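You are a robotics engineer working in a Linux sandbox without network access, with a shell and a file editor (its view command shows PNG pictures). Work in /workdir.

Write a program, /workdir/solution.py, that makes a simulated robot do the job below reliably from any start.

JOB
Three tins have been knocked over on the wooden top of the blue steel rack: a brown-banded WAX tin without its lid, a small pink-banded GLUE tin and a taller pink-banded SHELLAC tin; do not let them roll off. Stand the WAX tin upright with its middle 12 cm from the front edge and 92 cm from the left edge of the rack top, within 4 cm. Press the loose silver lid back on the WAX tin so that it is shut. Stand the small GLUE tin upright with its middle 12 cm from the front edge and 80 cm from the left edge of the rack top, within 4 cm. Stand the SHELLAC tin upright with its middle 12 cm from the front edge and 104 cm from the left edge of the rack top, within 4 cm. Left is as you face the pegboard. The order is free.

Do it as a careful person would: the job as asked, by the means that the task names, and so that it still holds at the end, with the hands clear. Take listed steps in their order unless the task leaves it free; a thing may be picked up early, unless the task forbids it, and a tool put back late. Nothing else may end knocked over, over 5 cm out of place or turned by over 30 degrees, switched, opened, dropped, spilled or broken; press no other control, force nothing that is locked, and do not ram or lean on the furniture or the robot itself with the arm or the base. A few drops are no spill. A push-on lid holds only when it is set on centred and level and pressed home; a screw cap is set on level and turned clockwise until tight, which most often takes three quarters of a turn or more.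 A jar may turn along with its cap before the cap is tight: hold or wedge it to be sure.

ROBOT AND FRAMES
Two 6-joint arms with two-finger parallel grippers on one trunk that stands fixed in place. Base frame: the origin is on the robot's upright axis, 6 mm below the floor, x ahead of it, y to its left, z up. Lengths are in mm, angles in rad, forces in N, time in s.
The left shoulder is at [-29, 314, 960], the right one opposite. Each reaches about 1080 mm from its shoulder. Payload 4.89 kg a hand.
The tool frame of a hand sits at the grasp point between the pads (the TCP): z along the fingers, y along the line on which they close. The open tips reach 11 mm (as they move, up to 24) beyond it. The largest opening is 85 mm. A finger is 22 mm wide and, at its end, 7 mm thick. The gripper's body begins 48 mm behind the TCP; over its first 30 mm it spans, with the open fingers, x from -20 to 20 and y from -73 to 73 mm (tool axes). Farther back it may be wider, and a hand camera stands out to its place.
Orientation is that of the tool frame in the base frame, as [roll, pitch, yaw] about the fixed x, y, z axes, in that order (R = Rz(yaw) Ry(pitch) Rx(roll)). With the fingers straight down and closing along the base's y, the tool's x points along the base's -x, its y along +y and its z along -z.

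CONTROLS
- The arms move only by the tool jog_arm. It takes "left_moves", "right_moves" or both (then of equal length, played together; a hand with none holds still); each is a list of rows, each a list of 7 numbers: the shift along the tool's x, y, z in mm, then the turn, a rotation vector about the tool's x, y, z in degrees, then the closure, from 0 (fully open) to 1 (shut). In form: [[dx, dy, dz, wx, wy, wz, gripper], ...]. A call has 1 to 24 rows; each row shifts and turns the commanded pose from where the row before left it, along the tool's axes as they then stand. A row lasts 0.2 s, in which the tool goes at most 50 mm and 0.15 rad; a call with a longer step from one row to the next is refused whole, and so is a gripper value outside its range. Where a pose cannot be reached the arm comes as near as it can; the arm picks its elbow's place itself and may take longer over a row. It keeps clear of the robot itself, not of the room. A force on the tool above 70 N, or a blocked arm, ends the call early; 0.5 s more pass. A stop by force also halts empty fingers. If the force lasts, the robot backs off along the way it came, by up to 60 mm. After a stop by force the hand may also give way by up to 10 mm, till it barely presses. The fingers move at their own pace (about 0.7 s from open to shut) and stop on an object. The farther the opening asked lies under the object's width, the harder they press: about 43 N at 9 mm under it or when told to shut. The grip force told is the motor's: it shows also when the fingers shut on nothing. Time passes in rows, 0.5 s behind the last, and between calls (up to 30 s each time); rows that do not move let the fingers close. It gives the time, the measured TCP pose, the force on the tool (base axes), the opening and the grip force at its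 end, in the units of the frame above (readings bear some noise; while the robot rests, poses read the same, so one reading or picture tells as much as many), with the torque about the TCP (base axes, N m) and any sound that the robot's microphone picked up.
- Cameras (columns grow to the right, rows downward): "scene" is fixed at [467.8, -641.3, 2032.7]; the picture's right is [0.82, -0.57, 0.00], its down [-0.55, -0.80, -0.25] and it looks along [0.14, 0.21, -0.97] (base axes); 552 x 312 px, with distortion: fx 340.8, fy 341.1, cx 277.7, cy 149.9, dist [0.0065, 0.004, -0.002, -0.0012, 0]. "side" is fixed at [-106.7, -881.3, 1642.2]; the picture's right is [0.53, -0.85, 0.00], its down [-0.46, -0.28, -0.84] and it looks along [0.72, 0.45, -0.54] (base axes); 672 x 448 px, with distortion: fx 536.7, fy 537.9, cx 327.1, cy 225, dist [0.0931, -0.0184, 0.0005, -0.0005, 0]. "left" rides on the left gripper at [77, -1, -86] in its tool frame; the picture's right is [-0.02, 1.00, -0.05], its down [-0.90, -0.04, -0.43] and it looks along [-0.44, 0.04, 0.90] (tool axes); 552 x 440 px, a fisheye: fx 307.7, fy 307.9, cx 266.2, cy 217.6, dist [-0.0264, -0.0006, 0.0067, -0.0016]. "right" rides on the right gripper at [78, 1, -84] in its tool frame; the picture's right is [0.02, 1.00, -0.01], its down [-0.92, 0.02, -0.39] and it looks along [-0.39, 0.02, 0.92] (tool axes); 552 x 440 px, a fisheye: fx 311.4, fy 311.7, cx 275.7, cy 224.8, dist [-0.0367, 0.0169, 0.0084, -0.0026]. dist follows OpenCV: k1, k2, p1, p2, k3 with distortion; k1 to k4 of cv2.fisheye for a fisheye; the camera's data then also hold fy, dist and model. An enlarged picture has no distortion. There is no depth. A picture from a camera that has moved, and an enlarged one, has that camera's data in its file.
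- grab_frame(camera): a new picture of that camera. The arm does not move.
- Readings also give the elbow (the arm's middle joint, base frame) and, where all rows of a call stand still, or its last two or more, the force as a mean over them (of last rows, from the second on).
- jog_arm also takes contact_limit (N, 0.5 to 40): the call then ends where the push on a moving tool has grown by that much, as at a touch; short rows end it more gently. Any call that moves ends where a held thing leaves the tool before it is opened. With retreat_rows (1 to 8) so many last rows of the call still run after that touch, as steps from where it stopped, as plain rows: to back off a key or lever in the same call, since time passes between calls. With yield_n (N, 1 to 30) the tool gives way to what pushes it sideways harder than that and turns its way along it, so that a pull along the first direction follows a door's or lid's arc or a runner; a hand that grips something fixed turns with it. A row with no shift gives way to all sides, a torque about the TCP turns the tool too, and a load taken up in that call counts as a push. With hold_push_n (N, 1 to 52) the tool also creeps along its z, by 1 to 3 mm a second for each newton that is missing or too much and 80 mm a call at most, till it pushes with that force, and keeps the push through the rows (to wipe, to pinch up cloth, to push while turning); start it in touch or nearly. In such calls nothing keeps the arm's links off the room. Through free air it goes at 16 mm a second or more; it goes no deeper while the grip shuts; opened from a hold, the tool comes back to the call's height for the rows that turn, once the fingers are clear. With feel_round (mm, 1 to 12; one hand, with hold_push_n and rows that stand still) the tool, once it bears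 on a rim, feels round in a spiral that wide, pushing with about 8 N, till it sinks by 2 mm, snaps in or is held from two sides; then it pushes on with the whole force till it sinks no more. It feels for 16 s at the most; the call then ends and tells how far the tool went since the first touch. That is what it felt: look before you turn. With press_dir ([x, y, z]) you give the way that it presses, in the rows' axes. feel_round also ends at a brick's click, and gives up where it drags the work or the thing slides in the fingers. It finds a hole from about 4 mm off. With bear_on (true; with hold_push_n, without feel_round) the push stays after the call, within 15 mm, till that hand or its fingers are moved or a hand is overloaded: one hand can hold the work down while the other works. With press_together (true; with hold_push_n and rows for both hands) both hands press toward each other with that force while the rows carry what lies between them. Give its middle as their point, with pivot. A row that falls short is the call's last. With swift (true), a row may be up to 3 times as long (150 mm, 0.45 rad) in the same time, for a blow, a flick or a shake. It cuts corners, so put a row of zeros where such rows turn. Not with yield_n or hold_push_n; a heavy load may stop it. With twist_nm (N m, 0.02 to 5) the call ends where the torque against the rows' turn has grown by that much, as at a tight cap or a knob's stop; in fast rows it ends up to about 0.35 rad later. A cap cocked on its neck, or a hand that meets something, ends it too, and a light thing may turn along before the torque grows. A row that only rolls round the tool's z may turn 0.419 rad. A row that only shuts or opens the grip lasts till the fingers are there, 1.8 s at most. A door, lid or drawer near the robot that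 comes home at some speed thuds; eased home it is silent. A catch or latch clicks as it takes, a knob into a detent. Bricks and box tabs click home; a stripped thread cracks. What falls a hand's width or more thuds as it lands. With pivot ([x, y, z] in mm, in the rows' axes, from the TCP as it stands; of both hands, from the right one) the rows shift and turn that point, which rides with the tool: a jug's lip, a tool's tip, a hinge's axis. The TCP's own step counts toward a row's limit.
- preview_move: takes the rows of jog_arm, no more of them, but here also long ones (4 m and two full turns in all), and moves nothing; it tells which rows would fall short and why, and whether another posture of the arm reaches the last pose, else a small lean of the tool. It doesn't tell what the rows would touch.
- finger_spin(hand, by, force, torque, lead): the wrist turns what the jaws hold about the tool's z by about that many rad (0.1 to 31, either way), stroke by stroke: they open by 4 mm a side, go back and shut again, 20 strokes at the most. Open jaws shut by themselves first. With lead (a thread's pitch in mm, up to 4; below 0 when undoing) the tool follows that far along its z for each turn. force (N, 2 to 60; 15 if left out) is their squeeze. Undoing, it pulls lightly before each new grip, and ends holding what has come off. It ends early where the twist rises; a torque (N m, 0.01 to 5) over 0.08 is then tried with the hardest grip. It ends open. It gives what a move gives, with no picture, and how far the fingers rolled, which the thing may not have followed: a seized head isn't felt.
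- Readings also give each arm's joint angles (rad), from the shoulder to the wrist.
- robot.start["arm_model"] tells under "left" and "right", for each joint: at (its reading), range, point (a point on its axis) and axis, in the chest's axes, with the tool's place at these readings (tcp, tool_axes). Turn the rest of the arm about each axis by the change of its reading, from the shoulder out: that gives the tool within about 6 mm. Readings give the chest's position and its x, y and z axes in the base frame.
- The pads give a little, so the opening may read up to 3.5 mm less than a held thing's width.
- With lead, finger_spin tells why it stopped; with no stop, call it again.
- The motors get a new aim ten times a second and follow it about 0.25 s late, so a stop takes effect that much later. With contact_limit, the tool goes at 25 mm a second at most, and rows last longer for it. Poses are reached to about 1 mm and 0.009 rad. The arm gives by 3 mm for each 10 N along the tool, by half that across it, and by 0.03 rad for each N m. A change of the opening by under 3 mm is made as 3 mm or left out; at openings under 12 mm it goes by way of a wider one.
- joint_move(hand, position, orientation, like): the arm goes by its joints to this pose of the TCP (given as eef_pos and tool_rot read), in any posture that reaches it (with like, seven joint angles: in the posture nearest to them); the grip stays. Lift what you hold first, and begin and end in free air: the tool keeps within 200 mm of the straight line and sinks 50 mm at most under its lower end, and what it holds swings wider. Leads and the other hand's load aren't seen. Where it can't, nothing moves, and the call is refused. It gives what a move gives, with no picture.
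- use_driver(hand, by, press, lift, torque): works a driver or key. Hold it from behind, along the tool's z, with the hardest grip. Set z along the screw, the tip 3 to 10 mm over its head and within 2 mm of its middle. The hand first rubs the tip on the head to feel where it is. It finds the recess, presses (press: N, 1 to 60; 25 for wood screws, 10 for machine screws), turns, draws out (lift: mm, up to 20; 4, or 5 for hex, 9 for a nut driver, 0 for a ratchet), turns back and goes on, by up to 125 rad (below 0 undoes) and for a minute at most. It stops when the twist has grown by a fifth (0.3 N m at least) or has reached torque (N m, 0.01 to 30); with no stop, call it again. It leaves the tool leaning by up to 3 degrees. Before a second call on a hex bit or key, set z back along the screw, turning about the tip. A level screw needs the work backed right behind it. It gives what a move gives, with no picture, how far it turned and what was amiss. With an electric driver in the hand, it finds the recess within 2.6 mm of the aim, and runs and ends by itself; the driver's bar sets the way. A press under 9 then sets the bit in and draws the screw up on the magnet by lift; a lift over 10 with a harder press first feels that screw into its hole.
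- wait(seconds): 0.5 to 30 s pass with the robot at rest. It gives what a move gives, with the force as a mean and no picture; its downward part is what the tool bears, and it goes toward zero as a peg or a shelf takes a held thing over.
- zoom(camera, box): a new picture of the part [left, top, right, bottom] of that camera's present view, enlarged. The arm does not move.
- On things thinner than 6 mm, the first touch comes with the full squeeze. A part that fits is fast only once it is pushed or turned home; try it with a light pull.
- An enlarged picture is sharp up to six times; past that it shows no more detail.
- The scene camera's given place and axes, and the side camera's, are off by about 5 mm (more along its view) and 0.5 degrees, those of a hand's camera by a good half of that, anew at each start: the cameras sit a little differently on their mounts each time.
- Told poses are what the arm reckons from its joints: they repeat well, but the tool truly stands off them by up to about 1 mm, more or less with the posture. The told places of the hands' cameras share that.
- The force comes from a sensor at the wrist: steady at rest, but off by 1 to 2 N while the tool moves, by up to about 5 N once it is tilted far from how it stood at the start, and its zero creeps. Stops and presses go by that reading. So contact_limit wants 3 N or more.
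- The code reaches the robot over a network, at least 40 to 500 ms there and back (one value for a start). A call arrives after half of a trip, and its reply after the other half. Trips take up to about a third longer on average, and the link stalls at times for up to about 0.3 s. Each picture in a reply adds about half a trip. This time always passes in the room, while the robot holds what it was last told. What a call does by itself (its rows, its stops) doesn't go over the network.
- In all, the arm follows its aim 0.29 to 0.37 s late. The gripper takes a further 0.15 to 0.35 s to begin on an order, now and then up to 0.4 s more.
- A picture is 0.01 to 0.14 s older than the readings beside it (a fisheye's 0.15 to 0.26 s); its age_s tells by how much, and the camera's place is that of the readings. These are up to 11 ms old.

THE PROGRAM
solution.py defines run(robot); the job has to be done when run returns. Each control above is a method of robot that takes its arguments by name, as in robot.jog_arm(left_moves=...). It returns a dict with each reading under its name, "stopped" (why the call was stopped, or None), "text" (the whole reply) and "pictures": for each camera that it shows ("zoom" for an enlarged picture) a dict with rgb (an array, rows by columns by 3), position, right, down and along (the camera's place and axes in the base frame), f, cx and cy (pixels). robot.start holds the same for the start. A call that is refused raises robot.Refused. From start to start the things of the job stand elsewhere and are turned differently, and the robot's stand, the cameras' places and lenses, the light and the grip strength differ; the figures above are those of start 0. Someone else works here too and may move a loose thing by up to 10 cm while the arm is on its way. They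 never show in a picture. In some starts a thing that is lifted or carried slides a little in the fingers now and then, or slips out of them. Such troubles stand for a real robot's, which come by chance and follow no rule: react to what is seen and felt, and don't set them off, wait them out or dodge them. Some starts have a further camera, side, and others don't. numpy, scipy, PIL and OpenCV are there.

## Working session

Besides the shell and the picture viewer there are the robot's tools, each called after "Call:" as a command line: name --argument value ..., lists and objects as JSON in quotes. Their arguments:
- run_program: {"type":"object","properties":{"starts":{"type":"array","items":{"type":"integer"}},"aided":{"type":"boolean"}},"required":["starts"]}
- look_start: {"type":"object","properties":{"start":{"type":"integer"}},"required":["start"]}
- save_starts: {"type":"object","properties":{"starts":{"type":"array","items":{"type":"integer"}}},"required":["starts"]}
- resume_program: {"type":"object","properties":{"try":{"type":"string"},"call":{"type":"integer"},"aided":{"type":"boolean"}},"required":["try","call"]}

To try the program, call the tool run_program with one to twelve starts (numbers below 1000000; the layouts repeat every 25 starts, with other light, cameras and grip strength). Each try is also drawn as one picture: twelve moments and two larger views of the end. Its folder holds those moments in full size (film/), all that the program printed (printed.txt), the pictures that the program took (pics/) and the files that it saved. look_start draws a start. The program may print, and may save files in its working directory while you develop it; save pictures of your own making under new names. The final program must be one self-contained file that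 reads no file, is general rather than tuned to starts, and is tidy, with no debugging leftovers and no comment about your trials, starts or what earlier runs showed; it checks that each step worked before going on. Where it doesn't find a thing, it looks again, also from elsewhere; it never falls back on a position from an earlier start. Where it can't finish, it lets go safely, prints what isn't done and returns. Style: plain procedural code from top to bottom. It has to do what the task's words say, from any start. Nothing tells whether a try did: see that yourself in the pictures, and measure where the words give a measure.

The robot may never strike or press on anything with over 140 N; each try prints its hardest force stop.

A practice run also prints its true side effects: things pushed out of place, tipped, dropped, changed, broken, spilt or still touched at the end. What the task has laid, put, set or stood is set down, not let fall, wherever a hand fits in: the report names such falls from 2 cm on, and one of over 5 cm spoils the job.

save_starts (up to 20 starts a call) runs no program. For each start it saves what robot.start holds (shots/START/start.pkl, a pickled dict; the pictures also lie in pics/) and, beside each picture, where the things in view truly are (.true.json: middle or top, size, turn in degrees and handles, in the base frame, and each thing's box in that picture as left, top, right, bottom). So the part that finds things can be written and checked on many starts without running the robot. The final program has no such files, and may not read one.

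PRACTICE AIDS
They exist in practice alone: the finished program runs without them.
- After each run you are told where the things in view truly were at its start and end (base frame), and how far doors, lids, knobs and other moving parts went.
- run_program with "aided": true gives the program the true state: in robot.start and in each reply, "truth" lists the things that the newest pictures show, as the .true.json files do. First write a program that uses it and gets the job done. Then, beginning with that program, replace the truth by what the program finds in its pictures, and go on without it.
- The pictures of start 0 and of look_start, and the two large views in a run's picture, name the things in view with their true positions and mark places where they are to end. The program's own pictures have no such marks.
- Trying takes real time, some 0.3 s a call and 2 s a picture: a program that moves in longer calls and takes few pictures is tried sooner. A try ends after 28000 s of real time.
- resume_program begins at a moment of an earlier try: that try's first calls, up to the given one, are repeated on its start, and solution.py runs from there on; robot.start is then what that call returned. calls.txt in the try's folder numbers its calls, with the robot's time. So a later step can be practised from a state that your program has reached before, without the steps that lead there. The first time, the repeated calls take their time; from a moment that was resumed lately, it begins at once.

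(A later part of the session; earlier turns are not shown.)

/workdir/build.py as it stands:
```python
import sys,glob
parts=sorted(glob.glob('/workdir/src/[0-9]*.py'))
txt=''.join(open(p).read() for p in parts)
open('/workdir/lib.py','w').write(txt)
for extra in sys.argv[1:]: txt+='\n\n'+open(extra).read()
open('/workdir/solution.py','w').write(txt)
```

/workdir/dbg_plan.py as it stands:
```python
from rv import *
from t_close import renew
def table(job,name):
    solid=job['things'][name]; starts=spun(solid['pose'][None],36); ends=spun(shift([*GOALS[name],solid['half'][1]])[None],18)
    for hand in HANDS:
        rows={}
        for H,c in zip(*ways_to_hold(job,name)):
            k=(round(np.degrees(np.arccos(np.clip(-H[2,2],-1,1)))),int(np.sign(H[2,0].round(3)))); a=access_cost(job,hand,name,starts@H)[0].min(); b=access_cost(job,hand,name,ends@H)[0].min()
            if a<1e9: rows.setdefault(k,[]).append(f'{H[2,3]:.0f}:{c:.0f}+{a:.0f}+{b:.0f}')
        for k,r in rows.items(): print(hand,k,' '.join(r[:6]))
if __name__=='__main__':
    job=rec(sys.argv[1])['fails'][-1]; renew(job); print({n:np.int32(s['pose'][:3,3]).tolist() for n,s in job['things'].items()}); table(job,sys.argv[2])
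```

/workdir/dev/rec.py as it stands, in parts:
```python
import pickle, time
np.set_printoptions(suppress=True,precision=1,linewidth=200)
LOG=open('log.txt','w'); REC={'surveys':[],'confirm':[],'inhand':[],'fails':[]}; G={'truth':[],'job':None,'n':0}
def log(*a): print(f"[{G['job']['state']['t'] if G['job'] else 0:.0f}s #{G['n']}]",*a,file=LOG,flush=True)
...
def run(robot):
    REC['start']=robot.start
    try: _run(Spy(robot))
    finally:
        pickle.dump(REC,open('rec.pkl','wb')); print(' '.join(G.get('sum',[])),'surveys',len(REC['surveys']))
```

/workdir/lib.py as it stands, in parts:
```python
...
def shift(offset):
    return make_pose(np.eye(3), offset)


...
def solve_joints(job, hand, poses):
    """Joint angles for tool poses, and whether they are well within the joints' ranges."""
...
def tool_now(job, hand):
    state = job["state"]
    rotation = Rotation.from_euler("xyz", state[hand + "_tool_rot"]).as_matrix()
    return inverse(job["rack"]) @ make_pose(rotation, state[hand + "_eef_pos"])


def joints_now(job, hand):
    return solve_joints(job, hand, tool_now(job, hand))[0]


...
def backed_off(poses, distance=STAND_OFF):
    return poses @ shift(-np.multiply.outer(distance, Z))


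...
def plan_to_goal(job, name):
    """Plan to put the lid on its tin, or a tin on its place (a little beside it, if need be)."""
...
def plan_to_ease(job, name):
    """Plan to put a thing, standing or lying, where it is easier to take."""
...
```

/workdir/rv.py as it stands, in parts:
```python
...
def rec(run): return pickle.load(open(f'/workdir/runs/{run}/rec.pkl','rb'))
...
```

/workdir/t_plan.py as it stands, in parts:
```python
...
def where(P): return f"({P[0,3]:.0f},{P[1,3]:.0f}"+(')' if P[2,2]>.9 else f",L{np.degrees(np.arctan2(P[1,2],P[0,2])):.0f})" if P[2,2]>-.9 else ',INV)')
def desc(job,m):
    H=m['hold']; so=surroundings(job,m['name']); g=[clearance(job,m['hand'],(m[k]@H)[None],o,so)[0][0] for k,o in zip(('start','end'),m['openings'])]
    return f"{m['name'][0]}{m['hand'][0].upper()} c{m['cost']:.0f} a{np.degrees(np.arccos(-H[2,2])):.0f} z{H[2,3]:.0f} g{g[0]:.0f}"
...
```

Call:
run_program --starts '[100,102,105,118,119,120]' --aided true

```text
start 100: the program crashed; ended at 26 s after 15 calls; force stops 0; side effects: none; picture: runs/015_start100/film.png
truly, at the start (base frame, mm): wax tin middle [715.0, -246.0, 969.0], turned -90.0 degrees; steel rack top top [730.0, -434.0, 821.0], turned -90.0 degrees; glue tin middle [630.0, -245.0, 945.0], turned -90.0 degrees; shellac tin middle [660.0, -822.0, 855.0], turned -94.0 degrees; glue tin lid middle [630.0, -245.0, 988.0], turned -90.0 degrees
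truly, at the end (base frame, mm): wax tin middle [715.0, -246.0, 969.0], turned -90.0 degrees; steel rack top top [730.0, -434.0, 821.0], turned -90.0 degrees; glue tin middle [630.0, -245.0, 945.0], turned -90.0 degrees; shellac tin middle [660.0, -822.0, 855.0], turned -94.0 degrees; chalk paint tin lid middle [845.0, -876.0, 1147.0], turned -65.0 degrees; chalk paint tin middle [845.0, -876.0, 1085.0], turned -65.0 degrees; chalk paint tin lid middle [853.0, -795.0, 1147.0], turned -69.0 degrees; chalk paint tin lid middle [857.0, -960.0, 1147.0], turned -10.0 degrees; chalk paint tin middle [853.0, -795.0, 1085.0], turned -69.0 degrees; beeswax candle middle [660.0, -928.0, 865.0], turned -90.0 degrees; chalk paint tin middle [857.0, -960.0, 1085.0], turned -10.0 degrees; chalk paint tin lid middle [842.0, -714.0, 1147.0], turned -33.0 degrees; chalk paint tin middle [842.0, -714.0, 1085.0], turned -33.0 degrees; shellac tin lid middle [660.0, -759.0, 855.0], turned -94.0 degrees; beeswax candle middle [765.0, -941.0, 886.0], turned -56.0 degrees; mug middle [845.0, -987.0, 1332.0], turned -180.0 degrees
 surveys 0
Traceback (most recent call last):
  File "solution.py", line 1712, in run
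    try: _run(Spy(robot))
         ~~~~^^^^^^^^^^^^
  File "solution.py", line 1638, in run
    work(job)
    ~~~~^^^^^
  File "solution.py", line 1617, in work
    if not survey(job):
           ~~~~~~^^^^^
  File "solution.py", line 1038, in survey
    job["things"] = find_things(views, job["shut"])
                    ~~~~~~~~~~~^^^^^^^^^^^^^^^^^^^^
  File "solution.py", line 1679, in g
    if after: after(r,b,*a)
              ~~~~~^^^^^^^^
  File "solution.py", line 1686, in _ft
    REC['surveys'].append(dict(views=[slim(v) for v in views],job=copyjob(G['job']),things=pickle.loads(pickle.dumps(r))))
                                                                  ~~~~~~~^^^^^^^^^^
  File "solution.py", line 1672, in copyjob
    def copyjob(job): return pickle.loads(pickle.dumps({k:({a:b for a,b in v.items() if a not in('pictures',)} if k=='state' else v) for k,v in job.items() if k!='robot'}))
                                          ~~~~~~~~~~~~^^^^^^^^^^^^^^^^^^^^^^^^^^^^^^^^^^^^^^^^^^^^^^^^^^^^^^^^^^^^^^^^^^^^^^^^^^^^^^^^^^^^^^^^^^^^^^^^^^^^^^^^^^^^^^^^^^^^^
_pickle.PicklingError: Can't pickle <function box_outline at 0x7f7799ad5940>: import of module '<run_path>' failed

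start 102: the program crashed; ended at 30 s after 15 calls; force stops 0; side effects: none; picture: runs/015_start102/film.png
truly, at the start (base frame, mm): wax tin middle [771.0, 309.0, 842.0], turned -118.0 degrees; steel rack top top [832.0, 233.0, 809.0], turned -45.0 degrees; glue tin middle [627.0, 294.0, 846.0], turned -45.0 degrees; shellac tin middle [995.0, -28.0, 863.0], turned -45.0 degrees; chalk paint tin lid middle [619.0, 596.0, 1136.0], turned -68.0 degrees; chalk paint tin lid middle [708.0, 508.0, 1136.0], turned 24.0 degrees
truly, at the end (base frame, mm): wax tin middle [771.0, 309.0, 842.0], turned -118.0 degrees; steel rack top top [832.0, 233.0, 809.0], turned -45.0 degrees; glue tin middle [627.0, 294.0, 846.0], turned -45.0 degrees; shellac tin middle [995.0, -28.0, 863.0], turned -45.0 degrees; shellac tin lid middle [995.0, -28.0, 926.0], turned -45.0 degrees; beeswax candle middle [1047.0, -90.0, 853.0], turned -3.0 degrees; chalk paint tin lid middle [1171.0, 63.0, 1136.0], turned -55.0 degrees; chalk paint tin lid middle [1229.0, 5.0, 1136.0], turned -45.0 degrees; chalk paint tin middle [1171.0, 63.0, 1073.0], turned -55.0 degrees; chalk paint tin lid middle [1108.0, 116.0, 1136.0], turned 13.0 degrees; chalk paint tin middle [1229.0, 5.0, 1073.0], turned -45.0 degrees; chalk paint tin middle [1108.0, 116.0, 1073.0], turned 13.0 degrees; chalk paint tin lid middle [1292.0, -51.0, 1136.0], turned 30.0 degrees; beeswax candle middle [1106.0, 13.0, 878.0], turned 28.0 degrees; chalk paint tin middle [1292.0, -51.0, 1073.0], turned 30.0 degrees; chalk paint tin lid middle [1040.0, 178.0, 1136.0], turned -12.0 degrees
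 surveys 0
Traceback (most recent call last):
  File "solution.py", line 1712, in run
    try: _run(Spy(robot))
         ~~~~^^^^^^^^^^^^
  File "solution.py", line 1638, in run
    work(job)
    ~~~~^^^^^
  File "solution.py", line 1617, in work
    if not survey(job):
           ~~~~~~^^^^^
  File "solution.py", line 1038, in survey
    job["things"] = find_things(views, job["shut"])
                    ~~~~~~~~~~~^^^^^^^^^^^^^^^^^^^^
  File "solution.py", line 1679, in g
    if after: after(r,b,*a)
              ~~~~~^^^^^^^^
  File "solution.py", line 1686, in _ft
    REC['surveys'].append(dict(views=[slim(v) for v in views],job=copyjob(G['job']),things=pickle.loads(pickle.dumps(r))))
                                                                  ~~~~~~~^^^^^^^^^^
  File "solution.py", line 1672, in copyjob
    def copyjob(job): return pickle.loads(pickle.dumps({k:({a:b for a,b in v.items() if a not in('pictures',)} if k=='state' else v) for k,v in job.items() if k!='robot'}))
                                          ~~~~~~~~~~~~^^^^^^^^^^^^^^^^^^^^^^^^^^^^^^^^^^^^^^^^^^^^^^^^^^^^^^^^^^^^^^^^^^^^^^^^^^^^^^^^^^^^^^^^^^^^^^^^^^^^^^^^^^^^^^^^^^^^^
_pickle.PicklingError: Can't pickle <function box_outline at 0x7fd118999940>: import of module '<run_path>' failed

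start 105: the program crashed; ended at 25 s after 15 calls; force stops 0; side effects: none; picture: runs/015_start105/film.png
truly, at the start (base frame, mm): wax tin middle [708.0, 357.0, 958.0], turned -49.0 degrees; steel rack top top [845.0, 234.0, 806.0], turned -43.0 degrees; glue tin middle [640.0, 294.0, 935.0], turned -66.0 degrees; shellac tin middle [1024.0, -28.0, 860.0], turned -43.0 degrees; chalk paint tin lid middle [632.0, 589.0, 1132.0], turned 47.0 degrees; chalk paint tin lid middle [700.0, 518.0, 1132.0], turned -56.0 degrees; chalk paint tin middle [632.0, 589.0, 1069.0], turned 47.0 degrees; chalk paint tin middle [700.0, 518.0, 1069.0], turned -56.0 degrees; chalk paint tin lid middle [781.0, 440.0, 1132.0], turned -8.0 degrees; chalk paint tin middle [781.0, 440.0, 1069.0], turned -8.0 degrees; glue tin lid middle [640.0, 294.0, 977.0], turned -66.0 degrees; narrow paint brush middle [496.0, 777.0, 1296.0], turned -43.0 degrees; oil tin middle [844.0, 390.0, 1313.0], turned -64.0 degrees; chalk paint tin lid middle [864.0, 365.0, 1132.0], turned -64.0 degrees; oil tin lid middle [844.0, 390.0, 1366.0], turned -64.0 degrees; wicks box middle [611.0, 386.0, 852.0], turned -49.0 degrees
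truly, at the end (base frame, mm): wax tin middle [708.0, 357.0, 958.0], turned -49.0 degrees; steel rack top top [845.0, 234.0, 806.0], turned -43.0 degrees; glue tin middle [640.0, 294.0, 935.0], turned -66.0 degrees; shellac tin middle [1024.0, -28.0, 860.0], turned -43.0 degrees; shellac tin lid middle [1024.0, -28.0, 922.0], turned -43.0 degrees; beeswax candle middle [1046.0, -98.0, 849.0], turned -17.0 degrees; chalk paint tin lid middle [1242.0, 15.0, 1132.0], turned 8.0 degrees; chalk paint tin middle [1242.0, 15.0, 1069.0], turned 8.0 degrees; chalk paint tin lid middle [1194.0, 81.0, 1132.0], turned -49.0 degrees; chalk paint tin lid middle [1127.0, 129.0, 1132.0], turned -11.0 degrees; chalk paint tin lid middle [1306.0, -39.0, 1132.0], turned -23.0 degrees; chalk paint tin middle [1194.0, 81.0, 1069.0], turned -49.0 degrees; beeswax candle middle [1122.0, 7.0, 875.0], turned 68.0 degrees; chalk paint tin middle [1127.0, 129.0, 1069.0], turned -11.0 degrees; chalk paint tin middle [1306.0, -39.0, 1069.0], turned -23.0 degrees; chalk paint tin lid middle [632.0, 589.0, 1132.0], turned 47.0 degrees
 surveys 0
Traceback (most recent call last):
  File "solution.py", line 1712, in run
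    try: _run(Spy(robot))
         ~~~~^^^^^^^^^^^^
  File "solution.py", line 1638, in run
    work(job)
    ~~~~^^^^^
  File "solution.py", line 1617, in work
    if not survey(job):
           ~~~~~~^^^^^
  File "solution.py", line 1038, in survey
    job["things"] = find_things(views, job["shut"])
                    ~~~~~~~~~~~^^^^^^^^^^^^^^^^^^^^
  File "solution.py", line 1679, in g
    if after: after(r,b,*a)
              ~~~~~^^^^^^^^
  File "solution.py", line 1686, in _ft
    REC['surveys'].append(dict(views=[slim(v) for v in views],job=copyjob(G['job']),things=pickle.loads(pickle.dumps(r))))
                                                                  ~~~~~~~^^^^^^^^^^
  File "solution.py", line 1672, in copyjob
    def copyjob(job): return pickle.loads(pickle.dumps({k:({a:b for a,b in v.items() if a not in('pictures',)} if k=='state' else v) for k,v in job.items() if k!='robot'}))
                                          ~~~~~~~~~~~~^^^^^^^^^^^^^^^^^^^^^^^^^^^^^^^^^^^^^^^^^^^^^^^^^^^^^^^^^^^^^^^^^^^^^^^^^^^^^^^^^^^^^^^^^^^^^^^^^^^^^^^^^^^^^^^^^^^^^
_pickle.PicklingError: Can't pickle <function box_outline at 0x7f817ea61940>: import of module '<run_path>' failed

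start 118: the program crashed; ended at 27 s after 15 calls; force stops 0; side effects: none; picture: runs/015_start118/film.png
truly, at the start (base frame, mm): wax tin middle [707.0, 274.0, 957.0], turned -47.0 degrees; steel rack top top [847.0, 146.0, 813.0], turned -47.0 degrees; glue tin middle [599.0, 193.0, 843.0], turned -43.0 degrees; shellac tin middle [1067.0, -117.0, 867.0], turned -47.0 degrees; chalk paint tin lid middle [658.0, 526.0, 1139.0], turned 4.0 degrees; chalk paint tin lid middle [721.0, 444.0, 1139.0], turned -65.0 degrees; chalk paint tin middle [658.0, 526.0, 1076.0], turned 4.0 degrees; chalk paint tin middle [721.0, 444.0, 1076.0], turned -65.0 degrees
truly, at the end (base frame, mm): wax tin middle [707.0, 274.0, 957.0], turned -47.0 degrees; steel rack top top [847.0, 146.0, 813.0], turned -47.0 degrees; glue tin middle [599.0, 193.0, 843.0], turned -43.0 degrees; shellac tin middle [1067.0, -117.0, 867.0], turned -47.0 degrees; shellac tin lid middle [1067.0, -117.0, 929.0], turned -47.0 degrees; beeswax candle middle [1038.0, -182.0, 860.0], turned -63.0 degrees; chalk paint tin lid middle [1227.0, -105.0, 1139.0], turned -37.0 degrees; chalk paint tin lid middle [1172.0, -43.0, 1139.0], turned -65.0 degrees; chalk paint tin middle [1227.0, -105.0, 1076.0], turned -37.0 degrees; chalk paint tin middle [1172.0, -43.0, 1076.0], turned -65.0 degrees; chalk paint tin lid middle [1117.0, 16.0, 1139.0], turned 28.0 degrees; chalk paint tin middle [1117.0, 16.0, 1076.0], turned 28.0 degrees; chalk paint tin lid middle [1289.0, -152.0, 1139.0], turned -7.0 degrees; chalk paint tin middle [1289.0, -152.0, 1076.0], turned -7.0 degrees; beeswax candle middle [1173.0, -103.0, 880.0], turned 19.0 degrees; chalk paint tin lid middle [658.0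, 526.0, 1139.0], turned 4.0 degrees
 surveys 0
Traceback (most recent call last):
  File "solution.py", line 1712, in run
    try: _run(Spy(robot))
         ~~~~^^^^^^^^^^^^
  File "solution.py", line 1638, in run
    work(job)
    ~~~~^^^^^
  File "solution.py", line 1617, in work
    if not survey(job):
           ~~~~~~^^^^^
  File "solution.py", line 1038, in survey
    job["things"] = find_things(views, job["shut"])
                    ~~~~~~~~~~~^^^^^^^^^^^^^^^^^^^^
  File "solution.py", line 1679, in g
    if after: after(r,b,*a)
              ~~~~~^^^^^^^^
  File "solution.py", line 1686, in _ft
    REC['surveys'].append(dict(views=[slim(v) for v in views],job=copyjob(G['job']),things=pickle.loads(pickle.dumps(r))))
                                                                  ~~~~~~~^^^^^^^^^^
  File "solution.py", line 1672, in copyjob
    def copyjob(job): return pickle.loads(pickle.dumps({k:({a:b for a,b in v.items() if a not in('pictures',)} if k=='state' else v) for k,v in job.items() if k!='robot'}))
                                          ~~~~~~~~~~~~^^^^^^^^^^^^^^^^^^^^^^^^^^^^^^^^^^^^^^^^^^^^^^^^^^^^^^^^^^^^^^^^^^^^^^^^^^^^^^^^^^^^^^^^^^^^^^^^^^^^^^^^^^^^^^^^^^^^^
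_pickle.PicklingError: Can't pickle <function box_outline at 0x7f5f5e711940>: import of module '<run_path>' failed

start 119: the program crashed; ended at 26 s after 15 calls; force stops 0; side effects: none; picture: runs/015_start119/film.png
truly, at the start (base frame, mm): wax tin middle [726.0, -397.0, 854.0], turned 175.0 degrees; steel rack top top [703.0, -516.0, 820.0], turned -94.0 degrees; glue tin middle [557.0, -341.0, 851.0], turned -7.0 degrees; shellac tin middle [595.0, -1004.0, 874.0], turned -94.0 degrees
truly, at the end (base frame, mm): wax tin middle [726.0, -397.0, 854.0], turned 175.0 degrees; steel rack top top [703.0, -516.0, 820.0], turned -94.0 degrees; glue tin middle [557.0, -341.0, 851.0], turned -7.0 degrees; shellac tin middle [595.0, -1004.0, 874.0], turned -94.0 degrees; shellac tin lid middle [595.0, -1004.0, 937.0], turned -94.0 degrees; chalk paint tin lid middle [777.0, -966.0, 1147.0], turned -61.0 degrees; chalk paint tin middle [777.0, -966.0, 1084.0], turned -61.0 degrees; chalk paint tin lid middle [783.0, -884.0, 1147.0], turned -69.0 degrees; chalk paint tin middle [783.0, -884.0, 1084.0], turned -69.0 degrees; chalk paint tin lid middle [791.0, -1045.0, 1147.0], turned -99.0 degrees; chalk paint tin middle [791.0, -1045.0, 1084.0], turned -99.0 degrees; chalk paint tin lid middle [792.0, -801.0, 1147.0], turned -87.0 degrees; beeswax candle middle [596.0, -1076.0, 862.0], turned -115.0 degrees; chalk paint tin middle [792.0, -801.0, 1084.0], turned -87.0 degrees; beeswax candle middle [702.0, -1032.0, 888.0], turned -73.0 degrees; mug middle [775.0, -1077.0, 1328.0], turned 176.0 degrees
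 surveys 0
Traceback (most recent call last):
  File "solution.py", line 1712, in run
    try: _run(Spy(robot))
         ~~~~^^^^^^^^^^^^
  File "solution.py", line 1638, in run
    work(job)
    ~~~~^^^^^
  File "solution.py", line 1617, in work
    if not survey(job):
           ~~~~~~^^^^^
  File "solution.py", line 1038, in survey
    job["things"] = find_things(views, job["shut"])
                    ~~~~~~~~~~~^^^^^^^^^^^^^^^^^^^^
  File "solution.py", line 1679, in g
    if after: after(r,b,*a)
              ~~~~~^^^^^^^^
  File "solution.py", line 1686, in _ft
    REC['surveys'].append(dict(views=[slim(v) for v in views],job=copyjob(G['job']),things=pickle.loads(pickle.dumps(r))))
                                                                  ~~~~~~~^^^^^^^^^^
  File "solution.py", line 1672, in copyjob
    def copyjob(job): return pickle.loads(pickle.dumps({k:({a:b for a,b in v.items() if a not in('pictures',)} if k=='state' else v) for k,v in job.items() if k!='robot'}))
                                          ~~~~~~~~~~~~^^^^^^^^^^^^^^^^^^^^^^^^^^^^^^^^^^^^^^^^^^^^^^^^^^^^^^^^^^^^^^^^^^^^^^^^^^^^^^^^^^^^^^^^^^^^^^^^^^^^^^^^^^^^^^^^^^^^^
_pickle.PicklingError: Can't pickle <function box_outline at 0x7fbcbcbd5940>: import of module '<run_path>' failed

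start 120: the program crashed; ended at 24 s after 15 calls; force stops 0; side effects: none; picture: runs/015_start120/film.png
truly, at the start (base frame, mm): wax tin middle [614.0, 398.0, 966.0], turned -39.0 degrees; steel rack top top [790.0, 294.0, 816.0], turned -39.0 degrees; glue tin middle [557.0, 338.0, 943.0], turned -128.0 degrees; shellac tin middle [1034.0, 51.0, 869.0], turned -39.0 degrees; chalk paint tin lid middle [550.0, 632.0, 1142.0], turned 18.0 degrees; chalk paint tin lid middle [645.0, 564.0, 1142.0], turned -36.0 degrees; glue tin lid middle [557.0, 338.0, 985.0], turned -128.0 degrees; chalk paint tin middle [550.0, 632.0, 1079.0], turned 18.0 degrees; chalk paint tin middle [645.0, 564.0, 1079.0], turned -36.0 degrees; chalk paint tin lid middle [724.0, 508.0, 1142.0], turned -60.0 degrees; oil tin middle [779.0, 450.0, 1323.0], turned -60.0 degrees; oil tin lid middle [779.0, 450.0, 1376.0], turned -60.0 degrees; chalk paint tin middle [724.0, 508.0, 1079.0], turned -60.0 degrees; chalk paint tin lid middle [807.0, 437.0, 1142.0], turned -14.0 degrees; wicks box middle [521.0, 415.0, 861.0], turned -39.0 degrees; narrow paint brush middle [406.0, 814.0, 1306.0], turned -39.0 degrees
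truly, at the end (base frame, mm): wax tin middle [614.0, 398.0, 966.0], turned -39.0 degrees; steel rack top top [790.0, 294.0, 816.0], turned -39.0 degrees; glue tin middle [557.0, 338.0, 943.0], turned -128.0 degrees; shellac tin middle [1034.0, 51.0, 869.0], turned -39.0 degrees; shellac tin lid middle [1034.0, 51.0, 932.0], turned -39.0 degrees; chalk paint tin lid middle [1140.0, 152.0, 1142.0], turned -42.0 degrees; beeswax candle middle [1092.0, -20.0, 861.0], turned -9.0 degrees; chalk paint tin middle [1140.0, 152.0, 1079.0], turned -42.0 degrees; chalk paint tin lid middle [1206.0, 108.0, 1142.0], turned -16.0 degrees; glue tin lid middle [557.0, 338.0, 985.0], turned -128.0 degrees; chalk paint tin middle [1206.0, 108.0, 1079.0], turned -16.0 degrees; chalk paint tin lid middle [1087.0, 214.0, 1142.0], turned -14.0 degrees; chalk paint tin middle [1087.0, 214.0, 1079.0], turned -14.0 degrees; chalk paint tin lid middle [550.0, 632.0, 1142.0], turned 18.0 degrees; chalk paint tin lid middle [1279.0, 54.0, 1142.0], turned 10.0 degrees; chalk paint tin lid middle [1003.0, 268.0, 1142.0], turned 39.0 degrees
 surveys 0
Traceback (most recent call last):
  File "solution.py", line 1712, in run
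    try: _run(Spy(robot))
         ~~~~^^^^^^^^^^^^
  File "solution.py", line 1638, in run
    work(job)
    ~~~~^^^^^
  File "solution.py", line 1617, in work
    if not survey(job):
           ~~~~~~^^^^^
  File "solution.py", line 1038, in survey
    job["things"] = find_things(views, job["shut"])
                    ~~~~~~~~~~~^^^^^^^^^^^^^^^^^^^^
  File "solution.py", line 1679, in g
    if after: after(r,b,*a)
              ~~~~~^^^^^^^^
  File "solution.py", line 1686, in _ft
    REC['surveys'].append(dict(views=[slim(v) for v in views],job=copyjob(G['job']),things=pickle.loads(pickle.dumps(r))))
                                                                  ~~~~~~~^^^^^^^^^^
  File "solution.py", line 1672, in copyjob
    def copyjob(job): return pickle.loads(pickle.dumps({k:({a:b for a,b in v.items() if a not in('pictures',)} if k=='state' else v) for k,v in job.items() if k!='robot'}))
                                          ~~~~~~~~~~~~^^^^^^^^^^^^^^^^^^^^^^^^^^^^^^^^^^^^^^^^^^^^^^^^^^^^^^^^^^^^^^^^^^^^^^^^^^^^^^^^^^^^^^^^^^^^^^^^^^^^^^^^^^^^^^^^^^^^^
_pickle.PicklingError: Can't pickle <function box_outline at 0x7f5120729940>: import of module '<run_path>' failed
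```

```bash
cd /workdir && python - <<'E'
t=open('dev/rec.py').read()
t=t.replace("import pickle, time\n","""import pickle, time, sys, types, traceback
sys.modules['lib']=types.ModuleType('lib')
for _f in (box_outline,cylinder_outline): _f.__module__='lib'; setattr(sys.modules['lib'],_f.__name__,_f)
""")
t=t.replace("    finally:\n","    except Exception: log(traceback.format_exc()); print('CRASH',traceback.format_exc()[-300:])\n    finally:\n")
open('dev/rec.py','w').write(t)
E
python build.py dev/rec.py; rm -rf runs/015_*
```

```text
(no output)
```

Call:
run_program --starts '[102]' --aided true

```text
start 102: the program ran to its end; ended at 1164 s after 370 calls; force stops 0; side effects: none; picture: runs/016_start102/film.png
truly, at the start (base frame, mm): wax tin middle [771.0, 309.0, 842.0], turned -118.0 degrees; steel rack top top [832.0, 233.0, 809.0], turned -45.0 degrees; glue tin middle [627.0, 294.0, 846.0], turned -45.0 degrees; shellac tin middle [995.0, -28.0, 863.0], turned -45.0 degrees; chalk paint tin lid middle [619.0, 596.0, 1136.0], turned -68.0 degrees; chalk paint tin lid middle [708.0, 508.0, 1136.0], turned 24.0 degrees
truly, at the end (base frame, mm): wax tin middle [764.0, 293.0, 842.0], turned 62.0 degrees; steel rack top top [832.0, 233.0, 809.0], turned -45.0 degrees; glue tin middle [737.0, 215.0, 846.0], turned -51.0 degrees; shellac tin middle [927.0, 51.0, 863.0], turned -4.0 degrees; chalk paint tin lid middle [619.0, 596.0, 1136.0], turned -68.0 degrees; chalk paint tin lid middle [708.0, 508.0, 1136.0], turned 24.0 degrees; chalk paint tin middle [619.0, 596.0, 1073.0], turned -68.0 degrees
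truly, parts that move: white pail bail turns from 0 (shut) to 236 (open) degrees: -0 at the start, -0 to -0 on the way, -0 at the end
Not done: the WAX tin is not on its place.
Not done: the WAX tin is not shut.
sL wL~! gL wL~ gL wL~! wL~ gL gL gL gL gL gL gL noplan noplan noplan noplan surveys 6
```

```bash
cd /workdir && grep -v "confirm \(glue\|shellac\) True\|in hand glue\|shut" runs/016_start102/log.txt | cut -c1-150 | head -64
```

```text
[29s #15] SURVEY shel[1147  109   63]0.87 wax[749 190  32]L160.86 glue[655  79  43]0.83 lid[853  47   8]0.92 c c c cart[532 133  41]0.84 rack 0.77
[29s #15] MOVE shellac left cost 61 lean 60 z19 85.0 [1147  109   63] -> [1040  120   62]
[98s #32]   in hand shellac True 0.88 x1 [-0.8 -0.   0. ] 1.0° err [-0.1  0.9  0.6] tilt 1.3/0
[104s #34]   lowered 21.6 of 33.6 65.5
[111s #38]   => True
[111s #38] MOVE wax left cost 239 lean 124 z-4 0 [749 190  32]L16 -> [756 167  32]L16
[142s #45]   confirm wax True 0.91 moved [1.2 3.3 2.5] err [ 2.5  0.9 -0.1] tilt 90.0/90
[145s #47]   confirm wax True 0.96 moved [ 0.  -0.1  0.3] err [2.6 0.8 0.2] tilt 90.0/90
[148s #49]   confirm wax True 0.92 moved [-0.6 -0.  -0.1] err [2.  0.8 0.1] tilt 90.0/90
[157s #52]   lowered 14.6 of 20.0 0.0
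[157s #53]   press 6 [-0.7, 0.7, 7.1] [746.5, 268.1, 896.0] 0.0
[172s #58]   confirm wax False 0.27 moved [0. 0. 0.] err [ 11.5 -35.   -0.9] tilt 90.0/90
[172s #58]   => False
[207s #72] SURVEY shel[1042  118   63]0.90 wax[747 205  33]L160.87 glue[656  80  42]0.84 lid[855  49   7]0.99 c c c cart[532 134  41]0.87 rack 0.77
[207s #72] MOVE glue left cost 52 lean 60 z6 85.0 [656  80  42] -> [800 120  42]
[282s #91]   lowered 21.7 of 33.4 60.0
[288s #95]   => True
[288s #95] MOVE wax left cost 248 lean 113 z-11 0 [747 205  33]L16 -> [753 182  33]L16
[307s #101]   confirm wax True 0.84 moved [-1.8  2.2  2.3] err [-0.1  1.6 -0.4] tilt 90.0/90
[310s #103]   confirm wax True 0.86 moved [-0.4 -0.3  0.4] err [-0.5  1.3  0. ] tilt 90.0/90
[313s #105]   confirm wax True 0.83 moved [ 0.2 -0.2  0.2] err [-0.4  1.1  0.3] tilt 90.0/90
[322s #108]   lowered 15.7 of 20.0 0.0
[322s #109]   press 6 [-3.4, 1.2, 6.4] [750.4, 289.6, 895.5] 0.0
[337s #114]   confirm wax True 0.87 moved [-1.5  7.   0. ] err [-0.7  0.6  0.3] tilt 90.0/90
[337s #114]   => True
[337s #114] MOVE glue left cost 110 lean 45 z9 85.0 [798 121  43] -> [980  55  42]
[404s #131]   lowered 21.9 of 34.0 60.8
[411s #135]   => True
[411s #135] MOVE wax left cost 239 lean 124 z-3 0 [750 190  36]L17 -> [757 167  36]L17
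[439s #142]   confirm wax True 0.85 moved [ 0.4  0.1 -0.4] err [-0.4  0.7 -0.1] tilt 90.0/90
[439s #142]   FAILED is_unchanged
[444s #144]   FAILED close_in
[444s #144]   => False
[475s #158] SURVEY glue[981  50  44]0.87 shel[1041  116   64]0.88 wax[752 187  34]L160.85 lid[854  47   9]0.93 c c c cart[532 133  42]0.81 rack 0.77
[475s #158] MOVE wax left cost 239 lean 123 z-3 0 [752 187  34]L16 -> [758 163  34]L16
[527s #166]   confirm wax True 0.90 moved [0.  4.6 1.9] err [1.3 1.4 0.3] tilt 90.0/90
[530s #168]   confirm wax True 0.98 moved [ 0.  -0.2  0.5] err [1.3 1.2 0.8] tilt 90.0/90
[533s #170]   confirm wax True 0.98 moved [-0.2  0.1 -0.1] err [1.1 1.3 0.7] tilt 90.0/90
[542s #173]   lowered 12.5 of 20.0 0.0
[542s #174]   press 6 [0.4, 1.7, 2.4] [749.1, 264.9, 890.8] 0.0
[558s #179]   confirm wax True 0.94 moved [-2.6  9.2 -0.3] err [1.5 0.8 1.3] tilt 90.0/90
[558s #179]   => True
[558s #179] MOVE glue left cost 117 lean 45 z9 85.0 [981  50  44] -> [790 102  42]
[606s #196]   lowered 23.2 of 35.2 60.8
[613s #200]   => True
[613s #200] MOVE glue left cost 110 lean 45 z9 85.0 [789 103  44] -> [980  55  42]
[676s #217]   lowered 21.9 of 33.9 60.8
[683s #221]   => True
[683s #221] MOVE glue left cost 123 lean 60 z6 85.0 [980  57  44] -> [790 102  42]
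[735s #239]   lowered 23.5 of 35.6 59.3
[737s #241]   STOPPED stopped in row 2 (left hand): the arm was blocked (arm near the robot's body); the commanded pose is now the measured one 85.1
[740s #243]   => True
[740s #243] MOVE glue left cost 110 lean 45 z9 85.0 [790 102  44] -> [980  55  42]
[805s #260]   lowered 22.4 of 33.5 59.3
[811s #264]   => True
[811s #264] MOVE glue left cost 117 lean 45 z9 85.0 [980  55  44] -> [790 102  42]
[857s #281]   lowered 22.5 of 34.4 59.3
[863s #285]   => True
[863s #285] MOVE glue left cost 110 lean 45 z9 85.0 [790 104  44] -> [980  55  42]
[927s #302]   lowered 22.9 of 34.5 59.3
[933s #306]   => True
[933s #306] MOVE glue left cost 117 lean 45 z9 85.0 [980  54  44] -> [790 102  42]
[978s #323]   lowered 21.9 of 34.0 59.3
[985s #327]   => True
```

```bash
cd /workdir && export OMP_NUM_THREADS=1 OPENBLAS_NUM_THREADS=1; cat > /tmp/v.py <<'E'
import sys,time; sys.path.insert(0,'/workdir')
from t_fuzz import *
from rv import rec
import lib
np.set_printoptions(suppress=True,precision=2,linewidth=200)
_c=lib.carry_path
def cp(job,m,start,r):
    p=_c(job,m,start,r); print('  ',desc(job,m),where(m['end']),solve_joints(job,m['hand'],np.array([m['start'],m['end']])@m['hold'])[0].ravel(),p is not None); return p
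lib.carry_path=cp
from dbg_plan import table
R=rec('016_start102'); job=R['fails'][-1]
print({n:where(s['pose']) for n,s in job['things'].items()})
table(job,'wax'); plan_to_goal(job,'wax'); plan_to_ease(job,'wax')
job['things']['glue']['pose']=shift([980,55,43]); print('glue aside')
table(job,'wax'); plan_to_goal(job,'wax'); plan_to_ease(job,'wax')
for c in R['confirm']:
    if c['view']['n']==243: j=c['job']; print(j['state']['left_joint angles'],j['state']['left_elbow'],j['state']['left_eef_pos'],joints_now(j,'left'),solve_joints(j,'left',backed_off(tool_now(j,'left')))[0])
E
python /tmp/v.py
```

```text
{'shellac': '(1042,117)', 'glue': '(791,101)', 'wax': '(757,175,L15)', 'lid': '(855,48)', 'candle 0': '(1196,215)', 'candle 1': '(1228,102)', 'candle 2': '(1335,253)', 'carton': '(532,134)'}
left (90, 1) -40:22+131+inf -48:26+105+inf
left (90, -1) -40:22+120+inf -48:26+95+inf
left (105, 1) -24:14+113+inf -32:18+50+inf -40:22+45+inf -48:26+47+inf
left (120, 1) -16:10+140+inf
right (90, 1) -40:22+141+inf -48:26+113+inf
right (90, -1) -40:22+141+inf -48:26+113+inf
right (105, 1) -24:14+177+inf -32:18+121+inf -40:22+119+inf -48:26+117+inf
right (120, 1) -16:10+153+inf
   wL c422 a105 z-48 g11 (950,75,L120) [-0.07  0.54  1.82  2.63  1.5   2.56  0.38  1.07  0.72  1.76  1.83 -1.44] False
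   wL c432 a105 z-40 g11 (950,75,L90) [-0.03  0.56  1.82  2.69  1.58  2.57  0.36  0.92  1.05  2.08  1.81 -2.  ] False
   wL c436 a105 z-32 g10 (950,75,L90) [-0.02  0.57  1.8   2.68  1.58  2.58  0.35  0.93  1.04  2.08  1.81 -2.01] False
   wL c350 a90 z-48 g9 (950,75,L-60) [ 0.04  0.59  1.67  2.39  1.8  -0.48  0.19  0.84  1.3   2.48  1.55 -1.64] False
   wL c356 a90 z-48 g9 (950,75,L-60) [0.04 0.59 1.67 2.39 1.8  2.66 0.19 0.84 1.3  2.48 1.55 1.51] False
   wL c378 a90 z-40 g7 (950,75,L-60) [ 0.05  0.61  1.65  2.37  1.8  -0.48  0.2   0.84  1.29  2.48  1.55 -1.63] False
   wL c386 a90 z-40 g7 (950,75,L-60) [0.05 0.61 1.65 2.37 1.8  2.66 0.2  0.84 1.29 2.48 1.55 1.52] False
   wL c497 a105 z-24 g3 (950,75,L90) [-0.02  0.58  1.77  2.67  1.58  2.59  0.35  0.93  1.03  2.07  1.81 -2.02] False
   wR c490 a105 z-48 g8 (950,75,L120) [ 0.74  1.42  0.13  1.88  1.74 -1.88  0.33  1.01  0.88  2.04  1.35  2.17] False
   wR c412 a90 z-48 g6 (950,75,L-60) [ 0.67  1.32  0.32  1.97  1.44 -1.94  0.53  1.29  0.37  1.91  1.82 -0.81] False
   wR c412 a90 z-48 g6 (950,75,L-60) [0.67 1.32 0.32 1.97 1.44 1.2  0.53 1.29 0.37 1.91 1.82 2.33] False
   wR c522 a105 z-32 g4 (950,75,L90) [ 0.72  1.31  0.4   2.12  1.7  -1.89  0.39  0.99  0.95  2.18  1.47  2.76] False
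glue aside
left (75, 1) -32:18+264+inf -40:22+151+inf -48:26+139+inf
left (75, -1) -32:18+236+inf -40:22+123+inf -48:26+112+inf
left (90, 1) 32:14+174+inf 24:10+119+inf 16:6+110+inf 8:2+109+inf 0:2+109+inf -8:6+108+inf
left (90, -1) 32:14+158+inf 24:10+103+inf 16:6+95+inf 8:2+95+inf 0:2+95+inf -8:6+95+inf
left (105, 1) 48:22+115+inf 40:18+115+inf 32:14+114+inf 24:10+114+inf 16:6+113+inf 8:2+112+inf
left (105, -1) 48:22+112+inf 40:18+112+inf 32:14+112+inf 24:10+112+inf 16:6+112+inf 8:2+112+inf
left (120, 1) 48:21+129+inf 40:18+126+inf 32:14+74+inf 24:10+54+inf 16:6+48+inf 8:2+48+inf
left (120, -1) 36:38+133+inf
right (90, 1) -16:10+133+inf -24:14+126+inf -32:18+121+inf -40:22+116+inf -48:26+113+inf
right (90, -1) -16:10+133+inf -24:14+126+inf -32:18+121+inf -40:22+116+inf -48:26+113+inf
right (105, 1) 24:10+147+inf 16:6+141+inf 8:2+136+inf 0:2+132+inf -8:6+129+inf -16:10+126+inf
right (105, -1) 24:10+147+inf 16:6+141+inf 8:2+136+inf 0:2+184+inf
right (120, 1) 40:18+165+inf 32:14+160+inf 24:10+156+inf 16:6+152+inf 8:2+149+inf 0:2+146+inf
right (120, -1) 36:38+161+inf
   wL c445 a120 z8 g10 (740,75,L-60) [-0.05  0.64  1.84  3.    1.43  2.57 -0.13  0.53  1.91  2.55  0.96  1.13] True
   wL c400 a105 z8 g8 (710,75,L-120) [0.03 0.64 1.69 2.69 1.67 2.61 0.14 0.68 1.41 1.7  1.77 0.49] True
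   wL c379 a90 z-32 g9 (710,75,L-120) [ 0.05  0.62  1.62  2.36  1.81 -0.47  0.04  0.56  1.66  2.22  1.57 -2.83] True
   wL c362 a90 z-32 g9 (710,75,L-120) [0.05 0.62 1.62 2.36 1.81 2.67 0.04 0.56 1.66 2.22 1.57 0.31] True
   wL c357 a90 z8 g6 (710,75,L-90) [ 0.11  0.7   1.51  2.35  1.89 -0.43  0.07  0.5   1.76  2.26  1.57 -2.28] True
   wL c351 a90 z16 g6 (710,75) [ 0.11  0.72  1.48  2.33  1.89  2.72  0.4   1.1   0.91  0.44  2.65 -0.  ] False
[0.394, 0.834, 0.0, 1.613, 2.8, 2.583, -1.983] [348.1, 292.9, 1245.0] [737.4, 215.3, 858.0] [ 0.39  0.83  1.61  2.8   2.58 -1.98] [ 0.49  0.74  1.61  2.55  2.61 -1.8 ]
```

```bash
cd /workdir && cat > solution.py <<'E'
def run(robot):
    s=robot.start; print(s['left_joint angles'],s['left_eef_pos'],s['left_wrist_force'],s['right_joint angles'])
    rows=[[0,0,-6,0,0,0,0]]+[[0,0,-12,0,0,0,0]]*5
    print(robot.preview_move(left_moves=rows)['text'][:500])
    r=robot.jog_arm(left_moves=rows); print(r['stopped'],r['left_joint angles'],r['left_wrist_force'])
E
```

```text
(no output)
```

Call:
resume_program --try "016_start102" --call 240

```text
start 102: the program ran to its end; ended at 739 s after 2 calls; force stops 0; side effects: the hand isn't clear of tin; picture: runs/017_start102/film.png
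truly, at the start (base frame, mm): wax tin middle [771.0, 309.0, 842.0], turned -118.0 degrees; steel rack top top [832.0, 233.0, 809.0], turned -45.0 degrees; glue tin middle [627.0, 294.0, 846.0], turned -45.0 degrees; shellac tin middle [995.0, -28.0, 863.0], turned -45.0 degrees; chalk paint tin lid middle [619.0, 596.0, 1136.0], turned -68.0 degrees; chalk paint tin lid middle [708.0, 508.0, 1136.0], turned 24.0 degrees
truly, at the end (base frame, mm): wax tin middle [764.0, 293.0, 842.0], turned 62.0 degrees; steel rack top top [832.0, 233.0, 809.0], turned -45.0 degrees; glue tin middle [737.0, 214.0, 846.0], turned -52.0 degrees; shellac tin middle [927.0, 51.0, 863.0], turned -4.0 degrees; glue tin lid middle [737.0, 214.0, 889.0], turned -52.0 degrees; wax tin lid middle [746.0, 134.0, 819.0], turned -45.0 degrees; shellac tin lid middle [927.0, 51.0, 926.0], turned -4.0 degrees; wicks box middle [576.0, 420.0, 851.0], turned -69.0 degrees; chalk paint tin middle [865.0, 371.0, 1073.0], turned 24.0 degrees; chalk paint tin middle [927.0, 291.0, 1073.0], turned -36.0 degrees; chalk paint tin middle [783.0, 438.0, 1073.0], turned -11.0 degrees; chalk paint tin lid middle [865.0, 371.0, 1136.0], turned 24.0 degrees; chalk paint tin lid middle [927.0, 291.0, 1136.0], turned -36.0 degrees; chalk paint tin lid middle [783.0, 438.0, 1136.0], turned -11.0 degrees; chalk paint tin middle [708.0, 508.0, 1073.0], turned 24.0 degrees; chalk paint tin middle [1040.0, 178.0, 1073.0], turned -12.0 degrees
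truly, parts that move: white pail bail turns from 0 (shut) to 236 (open) degrees: -0 at the start, -0 to -0 on the way, -0 at the end
[0.394, 0.836, 0.0, 1.613, 2.8, 2.583, -1.983] [737.6, 215.0, 858.1] [-0.5, 2.0, 0.4] [-0.154, -0.419, 0.0, 1.501, 1.082, 1.573, -0.154]
left hand would fall short: row 2, 3, 4, 5, 6 (row 2: the arm would meet the robot's body; short by 6.0 mm and 0.0 rad; no clear posture reaches the last pose from here; it does with the tool turned by [0.07, 0.105, 0.227] rad about the base axes)
stopped in row 2 (left hand): the arm was blocked (arm near the robot's body); the commanded pose is now the measured one [0.394, 0.836, 0.0, 1.611, 2.8, 2.583, -1.983] [-0.2, 2.1, 0.9]
```

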